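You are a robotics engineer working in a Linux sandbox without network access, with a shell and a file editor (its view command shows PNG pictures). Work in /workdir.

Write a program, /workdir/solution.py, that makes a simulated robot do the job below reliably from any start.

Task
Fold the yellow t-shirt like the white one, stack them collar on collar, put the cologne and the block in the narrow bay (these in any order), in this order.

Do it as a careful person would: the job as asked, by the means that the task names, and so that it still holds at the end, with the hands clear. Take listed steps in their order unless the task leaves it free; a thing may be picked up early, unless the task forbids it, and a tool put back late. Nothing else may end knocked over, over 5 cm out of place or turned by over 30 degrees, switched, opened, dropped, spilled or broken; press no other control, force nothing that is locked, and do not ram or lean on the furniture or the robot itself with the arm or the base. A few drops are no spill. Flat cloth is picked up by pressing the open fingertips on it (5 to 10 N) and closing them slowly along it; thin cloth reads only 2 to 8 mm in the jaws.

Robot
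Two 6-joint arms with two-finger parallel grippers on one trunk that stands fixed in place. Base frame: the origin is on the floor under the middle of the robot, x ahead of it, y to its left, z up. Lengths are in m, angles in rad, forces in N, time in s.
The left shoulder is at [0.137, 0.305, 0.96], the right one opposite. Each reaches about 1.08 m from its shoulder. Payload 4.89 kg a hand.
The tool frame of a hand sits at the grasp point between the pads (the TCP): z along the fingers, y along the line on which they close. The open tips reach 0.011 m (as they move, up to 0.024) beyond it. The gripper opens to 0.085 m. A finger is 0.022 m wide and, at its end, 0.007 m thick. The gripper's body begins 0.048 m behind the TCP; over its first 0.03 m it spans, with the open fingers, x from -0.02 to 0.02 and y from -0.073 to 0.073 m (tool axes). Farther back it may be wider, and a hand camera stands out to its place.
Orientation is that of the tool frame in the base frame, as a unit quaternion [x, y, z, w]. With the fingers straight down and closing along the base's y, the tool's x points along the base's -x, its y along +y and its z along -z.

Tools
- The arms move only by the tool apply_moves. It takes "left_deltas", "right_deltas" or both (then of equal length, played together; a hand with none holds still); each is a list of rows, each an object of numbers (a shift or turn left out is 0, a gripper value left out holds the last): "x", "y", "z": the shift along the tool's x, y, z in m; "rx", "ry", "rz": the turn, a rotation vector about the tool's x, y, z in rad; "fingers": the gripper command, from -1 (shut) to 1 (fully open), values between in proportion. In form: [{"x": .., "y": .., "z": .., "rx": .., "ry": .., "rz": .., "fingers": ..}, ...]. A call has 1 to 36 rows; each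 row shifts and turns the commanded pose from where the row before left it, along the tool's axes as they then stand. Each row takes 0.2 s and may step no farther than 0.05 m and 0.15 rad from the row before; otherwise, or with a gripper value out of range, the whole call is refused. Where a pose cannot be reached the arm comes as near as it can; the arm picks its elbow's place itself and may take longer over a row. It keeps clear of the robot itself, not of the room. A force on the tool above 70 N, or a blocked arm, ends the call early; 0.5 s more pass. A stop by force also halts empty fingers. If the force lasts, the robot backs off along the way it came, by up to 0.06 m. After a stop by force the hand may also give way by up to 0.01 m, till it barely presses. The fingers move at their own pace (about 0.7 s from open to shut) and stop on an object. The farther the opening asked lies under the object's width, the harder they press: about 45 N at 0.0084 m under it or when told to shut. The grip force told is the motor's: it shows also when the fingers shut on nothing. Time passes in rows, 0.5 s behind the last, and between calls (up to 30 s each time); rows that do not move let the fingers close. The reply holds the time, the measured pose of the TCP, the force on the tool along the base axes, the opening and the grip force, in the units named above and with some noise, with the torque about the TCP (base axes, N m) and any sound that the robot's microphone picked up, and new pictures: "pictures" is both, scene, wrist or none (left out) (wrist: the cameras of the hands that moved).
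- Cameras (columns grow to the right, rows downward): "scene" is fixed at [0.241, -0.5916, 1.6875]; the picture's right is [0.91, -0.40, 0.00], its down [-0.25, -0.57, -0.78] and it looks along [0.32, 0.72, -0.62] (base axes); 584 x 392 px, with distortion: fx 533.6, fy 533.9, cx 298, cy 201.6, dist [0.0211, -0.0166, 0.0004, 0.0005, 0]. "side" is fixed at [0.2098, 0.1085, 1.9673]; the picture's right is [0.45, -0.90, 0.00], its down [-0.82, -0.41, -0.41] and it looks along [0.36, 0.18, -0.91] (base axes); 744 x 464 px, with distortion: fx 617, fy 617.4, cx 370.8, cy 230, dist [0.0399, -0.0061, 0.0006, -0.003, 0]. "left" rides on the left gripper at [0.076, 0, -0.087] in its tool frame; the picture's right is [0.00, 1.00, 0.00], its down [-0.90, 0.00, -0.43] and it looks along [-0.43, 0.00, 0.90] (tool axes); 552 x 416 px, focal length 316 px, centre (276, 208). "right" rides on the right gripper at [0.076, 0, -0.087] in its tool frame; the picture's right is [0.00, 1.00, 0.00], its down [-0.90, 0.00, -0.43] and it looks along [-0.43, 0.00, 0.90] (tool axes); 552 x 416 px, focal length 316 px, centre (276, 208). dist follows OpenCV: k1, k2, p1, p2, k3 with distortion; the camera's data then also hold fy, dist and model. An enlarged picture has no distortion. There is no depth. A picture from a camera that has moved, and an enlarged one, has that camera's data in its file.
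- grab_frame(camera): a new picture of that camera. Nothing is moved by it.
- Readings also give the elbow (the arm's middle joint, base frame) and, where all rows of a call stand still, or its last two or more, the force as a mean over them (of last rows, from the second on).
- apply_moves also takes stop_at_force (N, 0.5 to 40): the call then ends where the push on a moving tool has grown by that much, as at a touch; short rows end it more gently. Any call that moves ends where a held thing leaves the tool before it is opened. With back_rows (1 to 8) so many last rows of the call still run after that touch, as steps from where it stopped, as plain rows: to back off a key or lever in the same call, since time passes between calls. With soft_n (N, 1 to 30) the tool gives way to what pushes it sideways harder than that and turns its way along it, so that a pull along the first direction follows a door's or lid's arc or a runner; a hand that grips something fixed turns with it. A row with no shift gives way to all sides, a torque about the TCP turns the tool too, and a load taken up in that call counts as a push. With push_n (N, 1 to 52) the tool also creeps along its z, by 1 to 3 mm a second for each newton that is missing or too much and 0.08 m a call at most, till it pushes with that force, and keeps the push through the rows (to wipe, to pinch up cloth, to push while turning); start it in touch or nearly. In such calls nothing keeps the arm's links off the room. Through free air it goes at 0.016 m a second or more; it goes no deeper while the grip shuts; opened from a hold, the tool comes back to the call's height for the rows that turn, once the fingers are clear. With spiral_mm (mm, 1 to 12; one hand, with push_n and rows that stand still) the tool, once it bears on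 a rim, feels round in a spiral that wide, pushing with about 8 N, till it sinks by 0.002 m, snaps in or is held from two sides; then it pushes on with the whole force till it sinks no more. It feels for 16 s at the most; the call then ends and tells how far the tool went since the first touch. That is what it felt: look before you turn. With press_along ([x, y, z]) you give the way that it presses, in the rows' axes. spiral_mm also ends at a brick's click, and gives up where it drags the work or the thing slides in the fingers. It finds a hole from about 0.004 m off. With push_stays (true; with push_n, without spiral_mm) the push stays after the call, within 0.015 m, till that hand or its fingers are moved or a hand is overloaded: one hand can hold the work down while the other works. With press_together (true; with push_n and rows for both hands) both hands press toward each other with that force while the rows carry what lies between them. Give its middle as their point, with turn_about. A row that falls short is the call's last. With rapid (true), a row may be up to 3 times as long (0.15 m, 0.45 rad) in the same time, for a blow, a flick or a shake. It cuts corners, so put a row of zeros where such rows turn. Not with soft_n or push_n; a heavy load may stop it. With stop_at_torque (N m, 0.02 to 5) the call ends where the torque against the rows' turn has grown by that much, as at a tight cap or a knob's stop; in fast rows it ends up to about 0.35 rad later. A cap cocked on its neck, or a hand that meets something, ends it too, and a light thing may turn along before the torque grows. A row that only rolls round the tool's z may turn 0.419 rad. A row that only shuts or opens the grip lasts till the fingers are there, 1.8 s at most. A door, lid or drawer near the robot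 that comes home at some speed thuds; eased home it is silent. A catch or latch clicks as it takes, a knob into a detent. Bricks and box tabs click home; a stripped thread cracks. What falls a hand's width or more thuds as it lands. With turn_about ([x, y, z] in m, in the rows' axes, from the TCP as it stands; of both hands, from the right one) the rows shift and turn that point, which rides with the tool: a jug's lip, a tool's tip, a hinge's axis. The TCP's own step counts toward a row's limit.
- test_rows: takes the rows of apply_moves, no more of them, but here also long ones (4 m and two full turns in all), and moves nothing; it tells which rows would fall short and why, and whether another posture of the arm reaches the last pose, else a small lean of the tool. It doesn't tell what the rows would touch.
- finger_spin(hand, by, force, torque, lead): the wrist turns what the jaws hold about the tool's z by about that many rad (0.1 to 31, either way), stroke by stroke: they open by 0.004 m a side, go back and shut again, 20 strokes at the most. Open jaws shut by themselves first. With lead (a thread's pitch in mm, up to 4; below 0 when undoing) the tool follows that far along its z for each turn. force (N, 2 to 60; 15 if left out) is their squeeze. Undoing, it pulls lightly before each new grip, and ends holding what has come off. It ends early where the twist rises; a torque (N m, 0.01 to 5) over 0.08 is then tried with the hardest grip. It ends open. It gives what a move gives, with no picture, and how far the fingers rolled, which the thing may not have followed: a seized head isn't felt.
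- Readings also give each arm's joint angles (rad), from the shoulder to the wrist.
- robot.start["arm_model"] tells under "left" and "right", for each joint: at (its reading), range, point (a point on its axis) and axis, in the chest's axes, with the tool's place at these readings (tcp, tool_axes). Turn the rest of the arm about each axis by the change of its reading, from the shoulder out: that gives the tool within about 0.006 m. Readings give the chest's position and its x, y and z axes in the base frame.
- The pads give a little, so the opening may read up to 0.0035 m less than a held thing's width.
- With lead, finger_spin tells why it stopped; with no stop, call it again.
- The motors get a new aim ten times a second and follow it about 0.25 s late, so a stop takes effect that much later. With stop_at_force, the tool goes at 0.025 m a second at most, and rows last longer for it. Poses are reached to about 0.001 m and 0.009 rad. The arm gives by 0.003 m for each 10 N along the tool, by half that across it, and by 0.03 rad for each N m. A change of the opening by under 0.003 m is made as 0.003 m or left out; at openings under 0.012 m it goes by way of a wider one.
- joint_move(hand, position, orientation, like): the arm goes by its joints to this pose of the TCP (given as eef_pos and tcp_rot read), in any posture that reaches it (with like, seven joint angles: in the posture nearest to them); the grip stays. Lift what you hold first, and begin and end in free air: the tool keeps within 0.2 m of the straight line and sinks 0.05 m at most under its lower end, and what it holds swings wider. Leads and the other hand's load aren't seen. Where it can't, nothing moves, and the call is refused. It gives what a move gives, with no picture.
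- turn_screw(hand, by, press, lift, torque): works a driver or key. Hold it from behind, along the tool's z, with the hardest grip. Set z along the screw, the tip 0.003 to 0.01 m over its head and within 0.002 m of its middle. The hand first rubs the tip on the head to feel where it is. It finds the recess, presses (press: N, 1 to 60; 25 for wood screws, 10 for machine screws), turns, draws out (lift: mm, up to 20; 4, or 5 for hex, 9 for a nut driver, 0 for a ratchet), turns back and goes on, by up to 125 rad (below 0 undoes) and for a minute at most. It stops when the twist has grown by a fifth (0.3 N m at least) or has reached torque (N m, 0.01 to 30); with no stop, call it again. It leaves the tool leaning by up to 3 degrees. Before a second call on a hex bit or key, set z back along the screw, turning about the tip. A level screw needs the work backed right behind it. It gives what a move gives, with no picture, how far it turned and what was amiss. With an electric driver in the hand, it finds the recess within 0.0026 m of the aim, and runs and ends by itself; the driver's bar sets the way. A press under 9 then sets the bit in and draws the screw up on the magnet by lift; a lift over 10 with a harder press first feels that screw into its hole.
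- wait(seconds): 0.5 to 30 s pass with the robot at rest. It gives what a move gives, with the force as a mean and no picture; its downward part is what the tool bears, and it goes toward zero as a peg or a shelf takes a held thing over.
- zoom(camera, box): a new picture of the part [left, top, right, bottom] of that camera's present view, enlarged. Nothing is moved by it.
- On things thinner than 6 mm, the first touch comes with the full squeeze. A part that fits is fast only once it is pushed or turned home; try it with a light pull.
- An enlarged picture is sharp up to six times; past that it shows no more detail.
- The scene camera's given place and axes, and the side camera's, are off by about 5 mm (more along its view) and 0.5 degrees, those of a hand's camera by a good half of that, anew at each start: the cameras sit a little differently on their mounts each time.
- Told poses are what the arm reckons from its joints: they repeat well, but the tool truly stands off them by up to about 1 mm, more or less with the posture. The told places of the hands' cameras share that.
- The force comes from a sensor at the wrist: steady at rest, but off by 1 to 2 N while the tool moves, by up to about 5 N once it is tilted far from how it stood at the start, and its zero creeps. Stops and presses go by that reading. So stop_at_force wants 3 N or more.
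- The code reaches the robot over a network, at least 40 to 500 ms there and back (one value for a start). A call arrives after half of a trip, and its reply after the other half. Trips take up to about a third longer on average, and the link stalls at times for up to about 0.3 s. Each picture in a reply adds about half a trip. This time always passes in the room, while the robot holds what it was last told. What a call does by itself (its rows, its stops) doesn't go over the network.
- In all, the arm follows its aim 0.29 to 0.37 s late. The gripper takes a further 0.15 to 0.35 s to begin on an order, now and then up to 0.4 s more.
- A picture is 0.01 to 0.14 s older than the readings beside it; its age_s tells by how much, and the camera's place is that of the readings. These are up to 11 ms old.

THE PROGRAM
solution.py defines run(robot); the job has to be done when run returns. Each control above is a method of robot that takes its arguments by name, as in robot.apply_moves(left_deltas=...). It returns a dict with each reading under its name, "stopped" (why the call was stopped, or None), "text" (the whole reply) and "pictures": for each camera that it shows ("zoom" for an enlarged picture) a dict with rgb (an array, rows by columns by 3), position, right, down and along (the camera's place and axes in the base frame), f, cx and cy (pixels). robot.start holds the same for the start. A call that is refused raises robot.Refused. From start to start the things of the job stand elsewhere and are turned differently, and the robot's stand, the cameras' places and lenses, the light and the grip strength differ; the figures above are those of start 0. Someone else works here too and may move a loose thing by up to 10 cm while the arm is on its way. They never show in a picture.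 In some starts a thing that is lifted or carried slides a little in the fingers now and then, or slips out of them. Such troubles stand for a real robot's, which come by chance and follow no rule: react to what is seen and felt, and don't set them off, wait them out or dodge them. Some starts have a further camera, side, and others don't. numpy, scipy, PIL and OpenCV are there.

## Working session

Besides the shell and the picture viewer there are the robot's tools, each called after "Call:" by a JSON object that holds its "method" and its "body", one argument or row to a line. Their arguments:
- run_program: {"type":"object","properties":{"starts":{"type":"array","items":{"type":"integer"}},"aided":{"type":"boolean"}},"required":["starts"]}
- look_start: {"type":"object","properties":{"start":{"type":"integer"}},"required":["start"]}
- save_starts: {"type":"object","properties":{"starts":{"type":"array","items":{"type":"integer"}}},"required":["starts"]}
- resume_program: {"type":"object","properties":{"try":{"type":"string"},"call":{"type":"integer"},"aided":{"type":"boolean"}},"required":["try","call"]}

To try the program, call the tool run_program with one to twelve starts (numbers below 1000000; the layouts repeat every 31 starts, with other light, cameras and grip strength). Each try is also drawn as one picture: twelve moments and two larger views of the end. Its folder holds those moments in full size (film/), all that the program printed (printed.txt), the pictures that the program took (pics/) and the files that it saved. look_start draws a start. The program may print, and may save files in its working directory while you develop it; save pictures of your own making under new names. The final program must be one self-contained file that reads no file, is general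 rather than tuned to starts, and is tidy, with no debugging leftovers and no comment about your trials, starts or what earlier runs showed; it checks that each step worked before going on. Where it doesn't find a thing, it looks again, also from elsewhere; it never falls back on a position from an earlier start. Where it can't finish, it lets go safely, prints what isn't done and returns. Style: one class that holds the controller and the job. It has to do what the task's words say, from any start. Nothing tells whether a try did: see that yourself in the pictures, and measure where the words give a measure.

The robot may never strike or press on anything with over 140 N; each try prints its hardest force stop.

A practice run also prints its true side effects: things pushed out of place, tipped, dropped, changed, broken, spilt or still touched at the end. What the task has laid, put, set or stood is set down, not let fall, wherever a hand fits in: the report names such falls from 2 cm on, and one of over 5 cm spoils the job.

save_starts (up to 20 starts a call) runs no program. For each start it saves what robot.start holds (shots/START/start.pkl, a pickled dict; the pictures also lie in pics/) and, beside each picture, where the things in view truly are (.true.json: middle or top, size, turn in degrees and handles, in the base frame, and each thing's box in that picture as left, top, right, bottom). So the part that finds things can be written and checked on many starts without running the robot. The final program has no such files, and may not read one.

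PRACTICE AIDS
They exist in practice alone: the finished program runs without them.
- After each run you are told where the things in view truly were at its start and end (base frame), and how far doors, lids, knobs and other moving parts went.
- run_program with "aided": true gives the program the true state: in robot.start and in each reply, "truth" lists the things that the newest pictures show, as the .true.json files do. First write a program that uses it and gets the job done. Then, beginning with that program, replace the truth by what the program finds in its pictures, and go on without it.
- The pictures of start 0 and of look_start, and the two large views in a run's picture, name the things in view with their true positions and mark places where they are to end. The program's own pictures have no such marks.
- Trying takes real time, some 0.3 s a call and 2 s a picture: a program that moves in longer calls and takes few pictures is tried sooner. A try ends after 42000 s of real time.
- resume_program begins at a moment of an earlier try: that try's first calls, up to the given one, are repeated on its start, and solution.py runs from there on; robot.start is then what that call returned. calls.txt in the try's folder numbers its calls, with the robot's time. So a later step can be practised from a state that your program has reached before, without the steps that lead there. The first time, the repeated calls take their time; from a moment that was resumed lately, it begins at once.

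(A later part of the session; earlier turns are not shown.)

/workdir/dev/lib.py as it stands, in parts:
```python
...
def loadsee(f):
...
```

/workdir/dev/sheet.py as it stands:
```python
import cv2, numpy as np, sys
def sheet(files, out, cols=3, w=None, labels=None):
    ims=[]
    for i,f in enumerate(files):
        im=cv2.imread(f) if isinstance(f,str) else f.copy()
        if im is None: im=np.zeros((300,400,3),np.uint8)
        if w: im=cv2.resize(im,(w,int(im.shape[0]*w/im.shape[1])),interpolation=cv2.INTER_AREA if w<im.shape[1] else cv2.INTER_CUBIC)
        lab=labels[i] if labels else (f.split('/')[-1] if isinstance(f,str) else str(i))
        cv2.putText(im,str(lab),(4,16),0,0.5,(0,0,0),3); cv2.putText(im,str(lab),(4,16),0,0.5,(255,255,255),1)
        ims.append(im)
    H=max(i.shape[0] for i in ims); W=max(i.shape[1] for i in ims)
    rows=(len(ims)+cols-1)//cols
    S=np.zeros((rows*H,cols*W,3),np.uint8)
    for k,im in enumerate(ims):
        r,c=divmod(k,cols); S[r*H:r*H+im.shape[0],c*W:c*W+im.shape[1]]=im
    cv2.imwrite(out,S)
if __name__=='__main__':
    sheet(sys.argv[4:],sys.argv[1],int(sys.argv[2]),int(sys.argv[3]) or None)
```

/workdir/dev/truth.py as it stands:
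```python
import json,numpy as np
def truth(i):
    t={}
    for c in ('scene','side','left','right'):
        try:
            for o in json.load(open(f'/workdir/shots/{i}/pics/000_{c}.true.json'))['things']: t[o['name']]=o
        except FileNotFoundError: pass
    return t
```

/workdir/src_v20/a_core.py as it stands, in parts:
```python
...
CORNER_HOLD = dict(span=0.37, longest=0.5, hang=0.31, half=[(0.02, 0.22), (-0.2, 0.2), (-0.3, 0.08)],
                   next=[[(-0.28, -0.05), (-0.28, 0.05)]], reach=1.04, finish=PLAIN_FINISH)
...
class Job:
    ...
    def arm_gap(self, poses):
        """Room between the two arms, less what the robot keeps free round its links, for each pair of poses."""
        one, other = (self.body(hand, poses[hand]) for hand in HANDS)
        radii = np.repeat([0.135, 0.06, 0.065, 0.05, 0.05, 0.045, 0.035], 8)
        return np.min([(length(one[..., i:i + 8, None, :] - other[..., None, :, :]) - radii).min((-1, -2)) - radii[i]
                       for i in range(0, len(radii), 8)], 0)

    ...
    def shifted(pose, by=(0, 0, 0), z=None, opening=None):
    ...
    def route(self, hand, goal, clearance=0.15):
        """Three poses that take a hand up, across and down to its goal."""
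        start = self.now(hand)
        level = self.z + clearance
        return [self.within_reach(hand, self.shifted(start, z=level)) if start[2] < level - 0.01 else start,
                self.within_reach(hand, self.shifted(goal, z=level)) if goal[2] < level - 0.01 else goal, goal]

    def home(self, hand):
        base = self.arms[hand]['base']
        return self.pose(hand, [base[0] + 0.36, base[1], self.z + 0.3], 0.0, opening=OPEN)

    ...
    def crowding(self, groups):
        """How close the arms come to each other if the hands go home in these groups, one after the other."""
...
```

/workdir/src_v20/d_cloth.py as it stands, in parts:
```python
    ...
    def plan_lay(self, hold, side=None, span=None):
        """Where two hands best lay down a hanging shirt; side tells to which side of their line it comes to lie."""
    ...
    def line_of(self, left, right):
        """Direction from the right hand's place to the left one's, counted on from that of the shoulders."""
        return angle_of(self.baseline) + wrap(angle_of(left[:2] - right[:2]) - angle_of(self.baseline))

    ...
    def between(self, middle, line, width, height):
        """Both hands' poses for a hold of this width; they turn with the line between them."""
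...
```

View /workdir/view/a.png

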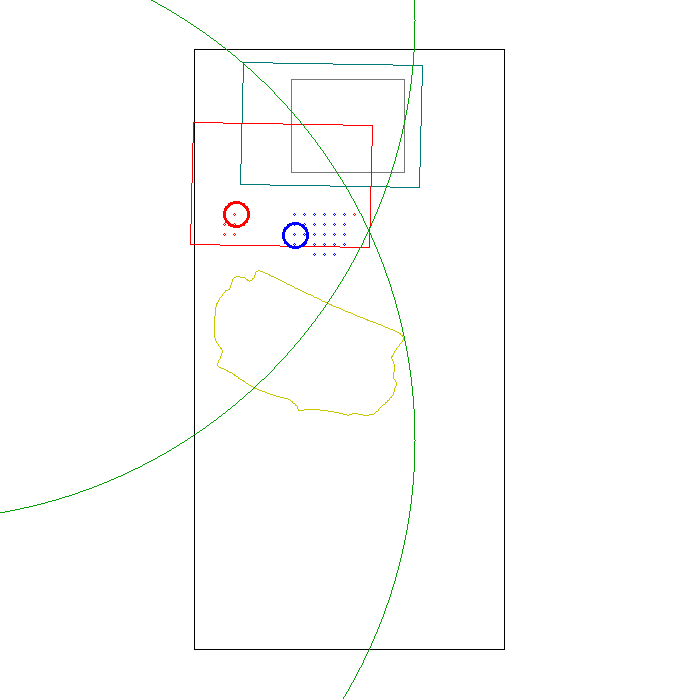

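```bash
cd /workdir/dev; grep -h "FELL SHORT\|near the other" ../runs/023*/log.txt | cut -c1-330; python3 - <<'E'
from lib import *
j,v,d=loadsee('/workdir/runs/023_start63/see02.pkl')
for k in('tray_home','tray_aside'): setattr(j,k,d[k])
hold=CORNER_HOLD
for side in (1,-1):
    p=j.plan_lay(hold,side,0.38); line=j.line_of(p['left'][1],p['right'][1]); j.twist={'left':-np.pi,'right':0.0}
    P=j.between((p['left'][1]+p['right'][1])/2,line,0.38,0.003); P={h:j.shifted(q,[0,0,0.09]) for h,q in P.items()}; j.now=lambda h:P[h]
    print(P)
    for groups in [[['right']],[['left','right']],[['left'],['right']],[['right'],['left']]]:
        poses=dict(P); out=[]
        for g in groups:
            ways={h:[poses[h],*j.route(h,j.home(h),0.2)] for h in g}; ways={h:np.concatenate([np.linspace(*l,10) for l in zip(w,w[1:])]) for h,w in ways.items()}
            out.append(j.arm_gap({**poses,**ways})[:20:2]); poses.update({h:j.home(h) for h in g})
        print(groups,j.crowding(groups),out)
E
```

```text
  131| 687 FELL SHORT left now [ 0.558  0.471  1.009 -0.072  0.089  0.017  0.074] want [ 0.42   0.42   1.04  -0.     0.     0.     0.085] | [ 0.558  0.471  1.009 -0.072  0.089  0.017  0.074] [0.538 0.398 0.834 0.528 0.08  0.134 0.04 ]
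  461|3973 STOP stopped in row 12 (left hand): the arm was blocked (arm near the other arm); the commanded pose is now the measured one w 77 40
  596|4669 FELL SHORT left now [0.632 0.421 0.998 0.078 0.088 0.003 0.064] want [ 0.42   0.42   1.04  -0.     0.     0.     0.085] | [0.632 0.421 0.998 0.078 0.088 0.003 0.064] [0.643 0.377 0.833 0.17  0.177 0.239 0.026]
  596|4669 STOP stopped (left hand): the arm was blocked (arm near the other arm); the commanded pose is now the measured one w 64 26
  597|4670 STOP stopped in row 1 (left hand): the arm was blocked (arm near the other arm); the commanded pose is now the measured one w 64 26
  144| 738 STOP stopped in row 13 (left hand): the arm was blocked (arm near the other arm); the commanded pose is now the measured one w 77 40
  145| 881 FELL SHORT left now [0.572 0.466 1.01  0.098 0.103 0.017 0.073] want [0.42  0.42  1.04  0.    0.    0.    0.085] | [0.572 0.466 1.01  0.098 0.103 0.017 0.073] [0.592 0.418 0.835 0.511 0.164 0.252 0.04 ]
  129| 646 STOP stopped in row 12 (left hand): the arm was blocked (arm near the other arm); the commanded pose is now the measured one w 74 40
  334|2777 FELL SHORT left now [0.545 0.453 1.015 0.082 0.03  0.003 0.077] want [0.42  0.42  1.041 0.    0.    0.    0.085] | [0.545 0.453 1.015 0.082 0.03  0.003 0.077] [ 0.592  0.403  0.838 -0.776  0.163  0.25   0.04 ]
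  425|3191 FELL SHORT left now [ 0.951 -0.124  1.287 -0.438  1.081 -0.564  0.   ] want [ 0.901 -0.138  0.77  -0.514  0.333 -0.221  0.   ] | [ 0.951 -0.124  1.287 -0.438  1.081 -0.564  0.   ] [ 0.42  -0.42   1.041 -0.     0.002 -0.002  0.085]
  818|5585 FELL SHORT right now [ 0.596 -0.417  1.005 -0.189  0.091  0.152  0.069] want [ 0.42  -0.42   1.04  -0.     0.     0.     0.085] | [ 0.654 -0.264  0.837 -0.524  0.383  0.282  0.026] [ 0.596 -0.417  1.005 -0.189  0.091  0.152  0.069]
  901|5968 FELL SHORT left now [ 0.891 -0.219  1.289 -0.403  1.015 -0.733  0.   ] want [ 0.901 -0.138  0.77  -0.371  0.333 -0.221  0.   ] | [ 0.891 -0.219  1.289 -0.403  1.015 -0.733  0.   ] [ 0.42  -0.42   1.038 -0.004  0.     0.006  0.085]
{'left': array([ 0.992,  0.491,  0.833, -1.92 ,  0.149,  0.009,  0.   ]), 'right': array([0.862, 0.134, 0.833, 1.222, 0.207, 0.145, 0.   ])}
[['right']] 0.0 [array([0.194, 0.197, 0.201, 0.205, 0.209, 0.21 , 0.286, 0.309, 0.307, 0.308])]
[['left', 'right']] 0.0 [array([0.194, 0.197, 0.2  , 0.203, 0.206, 0.208, 0.276, 0.31 , 0.31 , 0.264])]
[['left'], ['right']] 0.0 [array([0.194, 0.193, 0.193, 0.193, 0.193, 0.193, 0.198, 0.209, 0.217, 0.22 ]), array([0.22 , 0.221, 0.222, 0.222, 0.223, 0.223, 0.246, 0.261, 0.264, 0.237])]
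[['right'], ['left']] 0.0 [array([0.194, 0.197, 0.201, 0.205, 0.209, 0.21 , 0.286, 0.309, 0.307, 0.308]), array([0.31 , 0.31 , 0.31 , 0.31 , 0.31 , 0.31 , 0.31 , 0.311, 0.296, 0.236])]
{'left': array([ 0.935,  0.527,  0.833, -2.475,  0.047,  0.005,  0.   ]), 'right': array([0.59 , 0.367, 0.833, 0.436, 0.087, 0.126, 0.   ])}
[['right']] 0.07947995916107992 [array([-0.042, -0.052, -0.058, -0.059, -0.057, -0.055,  0.064,  0.21 ,  0.316,  0.309])]
[['left', 'right']] 0.07322687405551165 [array([-0.042, -0.048, -0.053, -0.055, -0.055, -0.054,  0.104,  0.252,  0.318,  0.267])]
[['left'], ['right']] 0.04765021142386973 [array([-0.042, -0.038, -0.035, -0.033, -0.033, -0.034,  0.079,  0.077,  0.03 ,  0.039]), array([0.074, 0.073, 0.074, 0.075, 0.076, 0.076, 0.171, 0.232, 0.265, 0.238])]
[['right'], ['left']] 0.07947995916107992 [array([-0.042, -0.052, -0.058, -0.059, -0.057, -0.055,  0.064,  0.21 ,  0.316,  0.309]), array([0.311, 0.311, 0.311, 0.311, 0.311, 0.311, 0.312, 0.312, 0.296, 0.235])]
```

```bash
cd /workdir/dev; python3 - <<'E'
from lib import *
j,v,d=loadsee('/workdir/runs/023_start63/see02.pkl')
B=[([0.558,0.471,1.009,-0.072,0.089,0.017,0.074],[0.538,0.398,0.834,0.528,0.08,0.134,0.04]),([0.632,0.421,0.998,0.078,0.088,0.003,0.064],[0.643,0.377,0.833,0.17,0.177,0.239,0.026]),
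([0.572,0.466,1.01,0.098,0.103,0.017,0.073],[0.592,0.418,0.835,0.511,0.164,0.252,0.04]),([0.545,0.453,1.015,0.082,0.03,0.003,0.077],[0.592,0.403,0.838,-0.776,0.163,0.25,0.04]),([0.654,-0.264,0.837,-0.524,0.383,0.282,0.026],[0.596,-0.417,1.005,-0.189,0.091,0.152,0.069])]
for l,r in B: print(j.arm_gap({'left':np.array(l),'right':np.array(r)}))
P={'left':np.array([0.935,0.527,0.833,-2.475,0.047,0.005,0.04]),'right':np.array(B[0][1])}
j.now=lambda h:P[h]
for cl in(0.2,0.13):
  for groups in [[['right']],[['left','right']],[['left'],['right']]]:
    poses=dict(P); out=[]
    for g in groups:
        ways={h:[poses[h],*j.route(h,j.home(h),cl)] for h in g}; ways={h:np.concatenate([np.linspace(*l,n) for l,n in zip(zip(w,w[1:]),(3,25,1))]) for h,w in ways.items()}
        out.append(j.arm_gap({**poses,**ways})); poses.update({h:j.home(h) for h in g})
    print(cl,groups,(np.maximum(0.04-np.concatenate(out),0)**2).sum(),out[0])
E
```

```text
0.01730611721558624
0.012336647435605183
0.018522996553139798
0.02052562973533059
0.0029222790726134013
0.2 [['right']] 0.1209499366873871 [-0.089 -0.114 -0.11  -0.11  -0.089 -0.064 -0.036 -0.007  0.022  0.049  0.078  0.107  0.136  0.165  0.194  0.224  0.254  0.285  0.315  0.317  0.314  0.311  0.309  0.308  0.308  0.309  0.31   0.311  0.311]
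0.2 [['left', 'right']] 0.10639532933741075 [-0.089 -0.108 -0.107 -0.107 -0.079 -0.046 -0.012  0.022  0.054  0.087  0.118  0.148  0.178  0.207  0.236  0.261  0.287  0.313  0.323  0.32   0.317  0.314  0.312  0.297  0.275  0.252  0.228  0.206  0.206]
0.2 [['left'], ['right']] 0.09114497298160229 [-0.089 -0.079 -0.08  -0.08  -0.043 -0.019  0.001  0.018  0.034  0.049  0.064  0.064  0.063  0.063  0.062  0.062  0.062  0.059  0.041  0.024  0.009 -0.005 -0.015 -0.019 -0.017 -0.009  0.004  0.018  0.018]
0.13 [['right']] 0.11814934841060937 [-0.089 -0.1   -0.108 -0.108 -0.091 -0.067 -0.04  -0.01   0.021  0.051  0.079  0.108  0.138  0.167  0.195  0.225  0.255  0.285  0.315  0.318  0.314  0.311  0.309  0.308  0.308  0.309  0.31   0.311  0.311]
0.13 [['left', 'right']] 0.09404173189103367 [-0.089 -0.096 -0.102 -0.102 -0.067 -0.033  0.     0.032  0.061  0.09   0.119  0.149  0.178  0.206  0.234  0.261  0.287  0.311  0.324  0.32   0.317  0.314  0.312  0.299  0.277  0.253  0.229  0.206  0.206]
0.13 [['left'], ['right']] 0.0975355464265451 [-0.089 -0.085 -0.082 -0.082 -0.05  -0.028 -0.007  0.009  0.025  0.04   0.055  0.065  0.064  0.063  0.063  0.057  0.054  0.054  0.038  0.021  0.007 -0.005 -0.014 -0.018 -0.017 -0.009  0.003  0.018  0.018]
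```

```bash
cd /workdir/dev; cat t_wpinch.py; for d in ../runs/022* ../runs/023*; do awk -v d=${d##*/} '/order/{o=$0; sub(/.*order/,"order",o)} /folding the sides/{w=1} w==1&&/pinch/{p=$0; sub(/.*pinch/,"",p); w=2} w==2&&/(folded:|lost)/{f=$0; sub(/.*\|[ 0-9]*/,"",f); print d,o,p,f; w=0}' $d/log.txt; done; sed -n 1,3p ../runs/023_start63/calls.txt; ls ../runs/023_start63/
```

```text
from lib import *
import re
ims=[];labs=[]
for R in sorted(glob.glob('/workdir/runs/02[12]*')):
    L=open(R+'/log.txt').read().split('\n'); k=[i for i,l in enumerate(L) if '  order' in l]
    if not k: continue
    see=[re.search(r'see\d+',l).group(0) for l in L[:k[0]] if '  see' in l][-1]
    j,v,d=loadsee(R+'/'+see+'.pkl'); 
    for kk in('tray_home','tray_aside','shape'): setattr(j,kk,d[kk])
    fit=j.fit_pattern(v,'halved'); p=j.plan_stack(fit); hand=HANDS[(1-p['order'])//2]
    if not p['poses']: continue
    q=p['poses'][hand]; o=p['poses'][other_than(hand)]
    hem=j.in_shirt(fit,np.array(d['truth']['own_corners'])[:2,:2])
    print(R[14:],L[k[0]][11:],p['order'],p['side'],'jaw skew %.2f lean %.2f | other %.2f %.2f'%(np.arcsin(heading(q[3])@fit['axes'][1]),q[4:6]@heading(q[3]),np.arcsin(heading(o[3])@fit['axes'][1]),o[4:6]@heading(o[3])),'hem',hem.ravel(),[l[12:] for l in L[k[0]:] if 'pinch' in l][:1])
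022_start33 order 1 side 1  l z7 t0.2 w4 F4 r z5 t0.0 w5 F5 folded: edges 0.24 size 0.36 jutting 0.37 middle 0.29 collar 0.08 chest 0.00
022_start34 order -1 side -1  l z4 t0.0 w3 F5 r z5 t0.1 w4 F6 folded: edges 0.20 size 0.20 jutting 0.10 middle 0.16 collar 0.18 chest 0.00
022_start36 order -1 side -1  l z5 t0.0 w3 F5 r z7 t0.4 w4 F5 folded: edges 0.48 size 0.53 jutting 0.35 middle 0.60 collar 0.01 chest 0.00
022_start38 order 1 side -1  l z5 t0.0 w4 F4 r z7 t0.4 w4 F4 folded: edges 0.48 size 0.14 jutting 0.20 middle 0.04 collar 0.36 chest 0.00
022_start40 order 1 side 1  l z8 t0.4 w5 F2 r z5 t0.0 w6 F6 folded: edges 0.14 size 0.07 jutting 0.32 middle 0.05 collar 0.02 chest 0.00
022_start42 order 1 side 1  l z5 t0.0 w9 F5 r z5 t0.1 w3 F5 folded: edges 0.49 size 0.44 jutting 0.54 middle 0.12 collar 0.39 chest 0.00
022_start43 order 1 side 1  l z4 t0.0 w4 F3 r z6 t0.3 w2 F4 folded: edges 0.57 size 0.62 jutting 0.48 middle 0.03 collar 0.21 chest 0.02
022_start47 order -1 side -1  l z4 t0.0 w2 F3 r z5 t0.0 w9 F7 folded: edges 0.52 size 0.17 jutting 0.35 middle 0.22 collar 0.26 chest 0.54
022_start48 order 1 side -1  l z7 t0.0 w5 F4 r z6 t0.4 w4 F4 folded: edges 0.43 size 0.41 jutting 0.34 middle 0.22 collar 0.26 chest 0.00
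022_start55 order -1 side -1  l z6 t0.2 w2 F3 r z6 t0.0 w5 F4 folded: edges 0.41 size 0.35 jutting 0.35 middle 0.22 collar 0.34 chest 0.00
023_start63 order -1 side -1  l z5 t0.0 w4 F5 r z6 t0.1 w6 F6 folded: edges 0.31 size 0.50 jutting 0.41 middle 0.20 collar 0.12 chest 0.00
023_start63 order -1 side -1  l z5 t0.0 w6 F5 r z6 t0.2 w3 F5 folded: edges 1.48 size 1.19 jutting 1.65 middle 0.20 collar 0.20 chest 1.16
023_start63 order -1 side -1  l z4 t0.0 w4 F4 r z10 t0.4 w4 F5 folded: edges 0.56 size 0.76 jutting 0.28 middle 0.19 collar 0.19 chest 0.00
023_start70 order 1 side -1  l z5 t0.0 w4 F4 r z6 t0.4 w3 F4 folded: edges 0.28 size 0.46 jutting 0.59 middle 0.13 collar 0.07 chest 0.00
023_start70 order 1 side 1  l z5 t0.0 w6 F4 r z4 t0.0 w4 F5 folded: edges 0.27 size 0.51 jutting 0.65 middle 0.37 collar 0.21 chest 1.04
023_start72 order 1 side 1  l z5 t0.0 w6 F4 r z5 t0.2 w4 F5 folded: edges 0.38 size 0.60 jutting 0.55 middle 0.45 collar 0.16 chest 0.00
023_start75 order -1 side -1  l z4 t0.0 w4 F5 r z6 t0.2 w7 F6 folded: edges 0.26 size 0.44 jutting 0.51 middle 0.34 collar 0.06 chest 0.00
023_start77 order 1 side -1  l z5 t0.0 w4 F4 r z6 t0.2 w6 F4 folded: edges 0.58 size 0.04 jutting 0.32 middle 0.59 collar 0.87 chest 0.00
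023_start81 order -1 side -1  l z6 t0.2 w4 F5 r z5 t0.0 w6 F6 folded: edges 0.54 size 0.25 jutting 0.32 middle 0.55 collar 0.39 chest 0.00
023_start82 order 1 side 1  l z4 t0.0 w7 F5 r z5 t0.4 w4 F3 folded: edges 0.27 size 0.07 jutting 0.47 middle 0.21 collar 0.38 chest 0.00
023_start84 order 1 side -1  l z5 t0.0 w5 F3 r z5 t0.4 w2 F3 folded: edges 0.42 size 0.53 jutting 0.50 middle 0.58 collar 0.07 chest 0.00
023_start85 order -1 side -1  l z5 t0.0 w2 F3 r z4 t0.0 w4 F5 folded: edges 2.78 size 2.72 jutting 1.42 middle 1.62 collar 0.04 chest 0.00
023_start85 order 1 side 1  l z6 t0.1 w4 F2 r z5 t0.2 w6 F6 folded: edges 1.31 size 1.09 jutting 0.83 middle 0.47 collar 1.23 chest 0.02
023_start88 order -1 side -1  l z6 t0.1 w4 F4 r z4 t0.0 w6 F6 folded: edges 0.17 size 0.23 jutting 0.32 middle 0.09 collar 0.27 chest 0.00
023_start90 order 1 side -1  l z4 t0.0 w4 F4 r z6 t0.3 w2 F5 folded: edges 1.04 size 0.43 jutting 0.29 middle 0.08 collar 0.33 chest 0.00
1 3.0 s apply_moves
2 3.2 s grab_frame
3 6.3 s apply_moves
calls.txt
film
film.png
log.txt
pics
printed.txt
see01.pkl
see02.pkl
see03.pkl
see04.pkl
see05.pkl
see06.pkl
see07.pkl
see08.pkl
see09.pkl
see10.pkl
see11.pkl
see12.pkl
see13.pkl
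see14.pkl
see15.pkl
see16.pkl
see17.pkl
see18.pkl
see19.pkl
see20.pkl
see21.pkl
see22.pkl
see23.pkl
see24.pkl
see25.pkl
see26.pkl
solution.py
```

```bash
cd /workdir/dev; cat t_end.py; for s in 63 70 85 90 77; do grep -B1 "folded:" ../runs/023_start$s/log.txt | cut -c1-140 | sed "s/^/$s /"; done
```

```text
from lib import *
import os
# usage: t_end.py px cols run/seeNN ... : rectifies the last hand picture before that call into the pile's frame
def pile_map(j,p,h,size=0.32):
    t=(np.arange(int(size*1000))+.5)*.001-size/2; U,V=np.meshgrid(t,-t); g=j.pile['centre']+U[...,None]*j.pile['along']+V[...,None]*left_of(j.pile['along'])
    return j.rectify(p,g,j.z+h),U,V
if __name__=='__main__':
  ims=[];labs=[]
  for a in sys.argv[3:]:
    f='/workdir/runs/'+a+'.pkl'; j,v,d=loadsee(f); R=os.path.dirname(f)
    calls=[l.split() for l in open(R+'/calls.txt')]; n=sum(c[-1] in('grab_frame','zoom') for c in calls[:d['call']])
    fs=[x for x in sorted(glob.glob(R+'/pics/*.png')) if '/000_' not in x][:n]; p=loadpic([x for x in fs if x.endswith(('left.png','right.png'))][-1])
    (rgb,ok),U,V=pile_map(j,p,0.04); m=largest(j.coloured(rgb,'yellow')); L,W=j.pile['size']/2
    print(a,'eye',j.within(j.pile,p['position'][:2]),'u',np.array([U[m].min()+L,U[m].max()-L]),'v',np.array([V[m].min()+W,V[m].max()-W]),j.pile['size'],'top',d['truth']['top_z'] if d['truth'] else '')
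    im=cv2.resize(bgr(rgb*190/np.median(rgb[m][:,0])),(int(sys.argv[1]),)*2); k=int(sys.argv[1])/0.32
    cv2.rectangle(im,(int((.16-L)*k),int((.16-W)*k)),(int((.16+L)*k),int((.16+W)*k)),(255,0,0),1); ims.append(im); labs.append(a)
  sheet(ims,'/workdir/view/a.png',int(sys.argv[2]),labels=labs)
63   313|2293   see07 area 0.0372 (0.26, 0.8) call 114
63   316|2295   folded: edges 0.31 size 0.50 jutting 0.41 middle 0.20 collar 0.12 chest 0.00
63 --
63   354|2607   see08 area 0.0378 (0.27, 0.797) call 139
63   354|2607   folded: edges 0.26 size 0.32 jutting 0.30 middle 0.21 collar 0.05 chest 0.00
63 --
63   679|5024   see17 area 0.0379 (0.26, 0.818) call 260
63   682|5026   folded: edges 1.48 size 1.19 jutting 1.65 middle 0.20 collar 0.20 chest 1.16
63 --
63  1026|6646   see26 area 0.0385 (0.27, 0.805) call 381
63  1029|6648   folded: edges 0.56 size 0.76 jutting 0.28 middle 0.19 collar 0.19 chest 0.00
70   341|2340   see07 area 0.0385 (0.26, 0.81) call 114
70   344|2342   folded: edges 0.28 size 0.46 jutting 0.59 middle 0.13 collar 0.07 chest 0.00
70 --
70   390|2705   see08 area 0.0397 (0.27, 0.804) call 139
70   390|2705   folded: edges 0.26 size 0.48 jutting 0.51 middle 0.12 collar 0.13 chest 0.00
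70 --
70   793|5304   see18 area 0.0346 (0.23, 0.819) call 271
70   797|5306   folded: edges 0.27 size 0.51 jutting 0.65 middle 0.37 collar 0.21 chest 1.04
85   401|2760   see09 area 0.0456 (0.33, 0.811) call 144
85   404|2762   folded: edges 2.78 size 2.72 jutting 1.42 middle 1.62 collar 0.04 chest 0.00
85 --
85   881|5839   see20 area 0.0386 (0.27, 0.815) call 298
85   884|5841   folded: edges 1.31 size 1.09 jutting 0.83 middle 0.47 collar 1.23 chest 0.02
90   358|2573   see07 area 0.0383 (0.27, 0.801) call 124
90   360|2575   folded: edges 1.04 size 0.43 jutting 0.29 middle 0.08 collar 0.33 chest 0.00
90 --
90   401|2907   see08 area 0.0390 (0.27, 0.801) call 149
90   401|2907   folded: edges 0.98 size 0.40 jutting 0.12 middle 0.13 collar 0.35 chest 0.00
77   583|4242   see11 area 0.0371 (0.27, 0.812) call 186
77   586|4243   folded: edges 0.58 size 0.04 jutting 0.32 middle 0.59 collar 0.87 chest 0.00
77 --
77   631|4416   see12 area 0.0384 (0.28, 0.809) call 211
77   631|4416   folded: edges 0.77 size 0.24 jutting 0.23 middle 0.46 collar 0.69 chest 0.00
```

```bash
cd /workdir/dev; python3 t_end.py 380 4 023_start63/see{07,08,17,26} 023_start70/see{07,08,18} 023_start85/see{09,20} 023_start90/see08 023_start77/see{11,12}
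```

```text
023_start63/see07 eye [ 0.006 -0.02 ] u [-0.007 -0.002] v [ 0.004 -0.005] [0.225 0.187] top 0.8
023_start63/see08 eye [-0.002 -0.019] u [-0.006 -0.003] v [ 0.002 -0.003] [0.225 0.187] top 0.797
023_start63/see17 eye [ 0.014 -0.015] u [-0.033 -0.006] v [0.006 0.002] [0.224 0.186] top 0.818
023_start63/see26 eye [ 0.014 -0.013] u [-0.012  0.006] v [ 0.003 -0.003] [0.224 0.186] top 0.805
023_start70/see07 eye [-0.016  0.015] u [-0.008  0.004] v [ 0.003 -0.001] [0.227 0.189] top 0.81
023_start70/see08 eye [-0.017  0.017] u [-0.007  0.005] v [-0.     0.002] [0.227 0.189] top 0.804
023_start70/see18 eye [-0.017  0.013] u [-0.004 -0.005] v [ 0.005 -0.006] [0.227 0.188] top 0.819
023_start85/see09 eye [-0.168  0.069] u [-0.046 -0.002] v [-0.058 -0.016] [0.227 0.188] top 0.811
023_start85/see20 eye [-0.189  0.064] u [-0.03  -0.006] v [-0.003 -0.006] [0.227 0.188] top 0.815
023_start90/see08 eye [-0.202  0.11 ] u [0.012 0.02 ] v [-0.001  0.005] [0.224 0.185] top 0.801
023_start77/see11 eye [-0.217  0.106] u [-0.014 -0.013] v [-0.002  0.002] [0.225 0.186] top 0.812
023_start77/see12 eye [-0.196  0.091] u [-0.018 -0.013] v [0.001 0.006] [0.225 0.186] top 0.809
```

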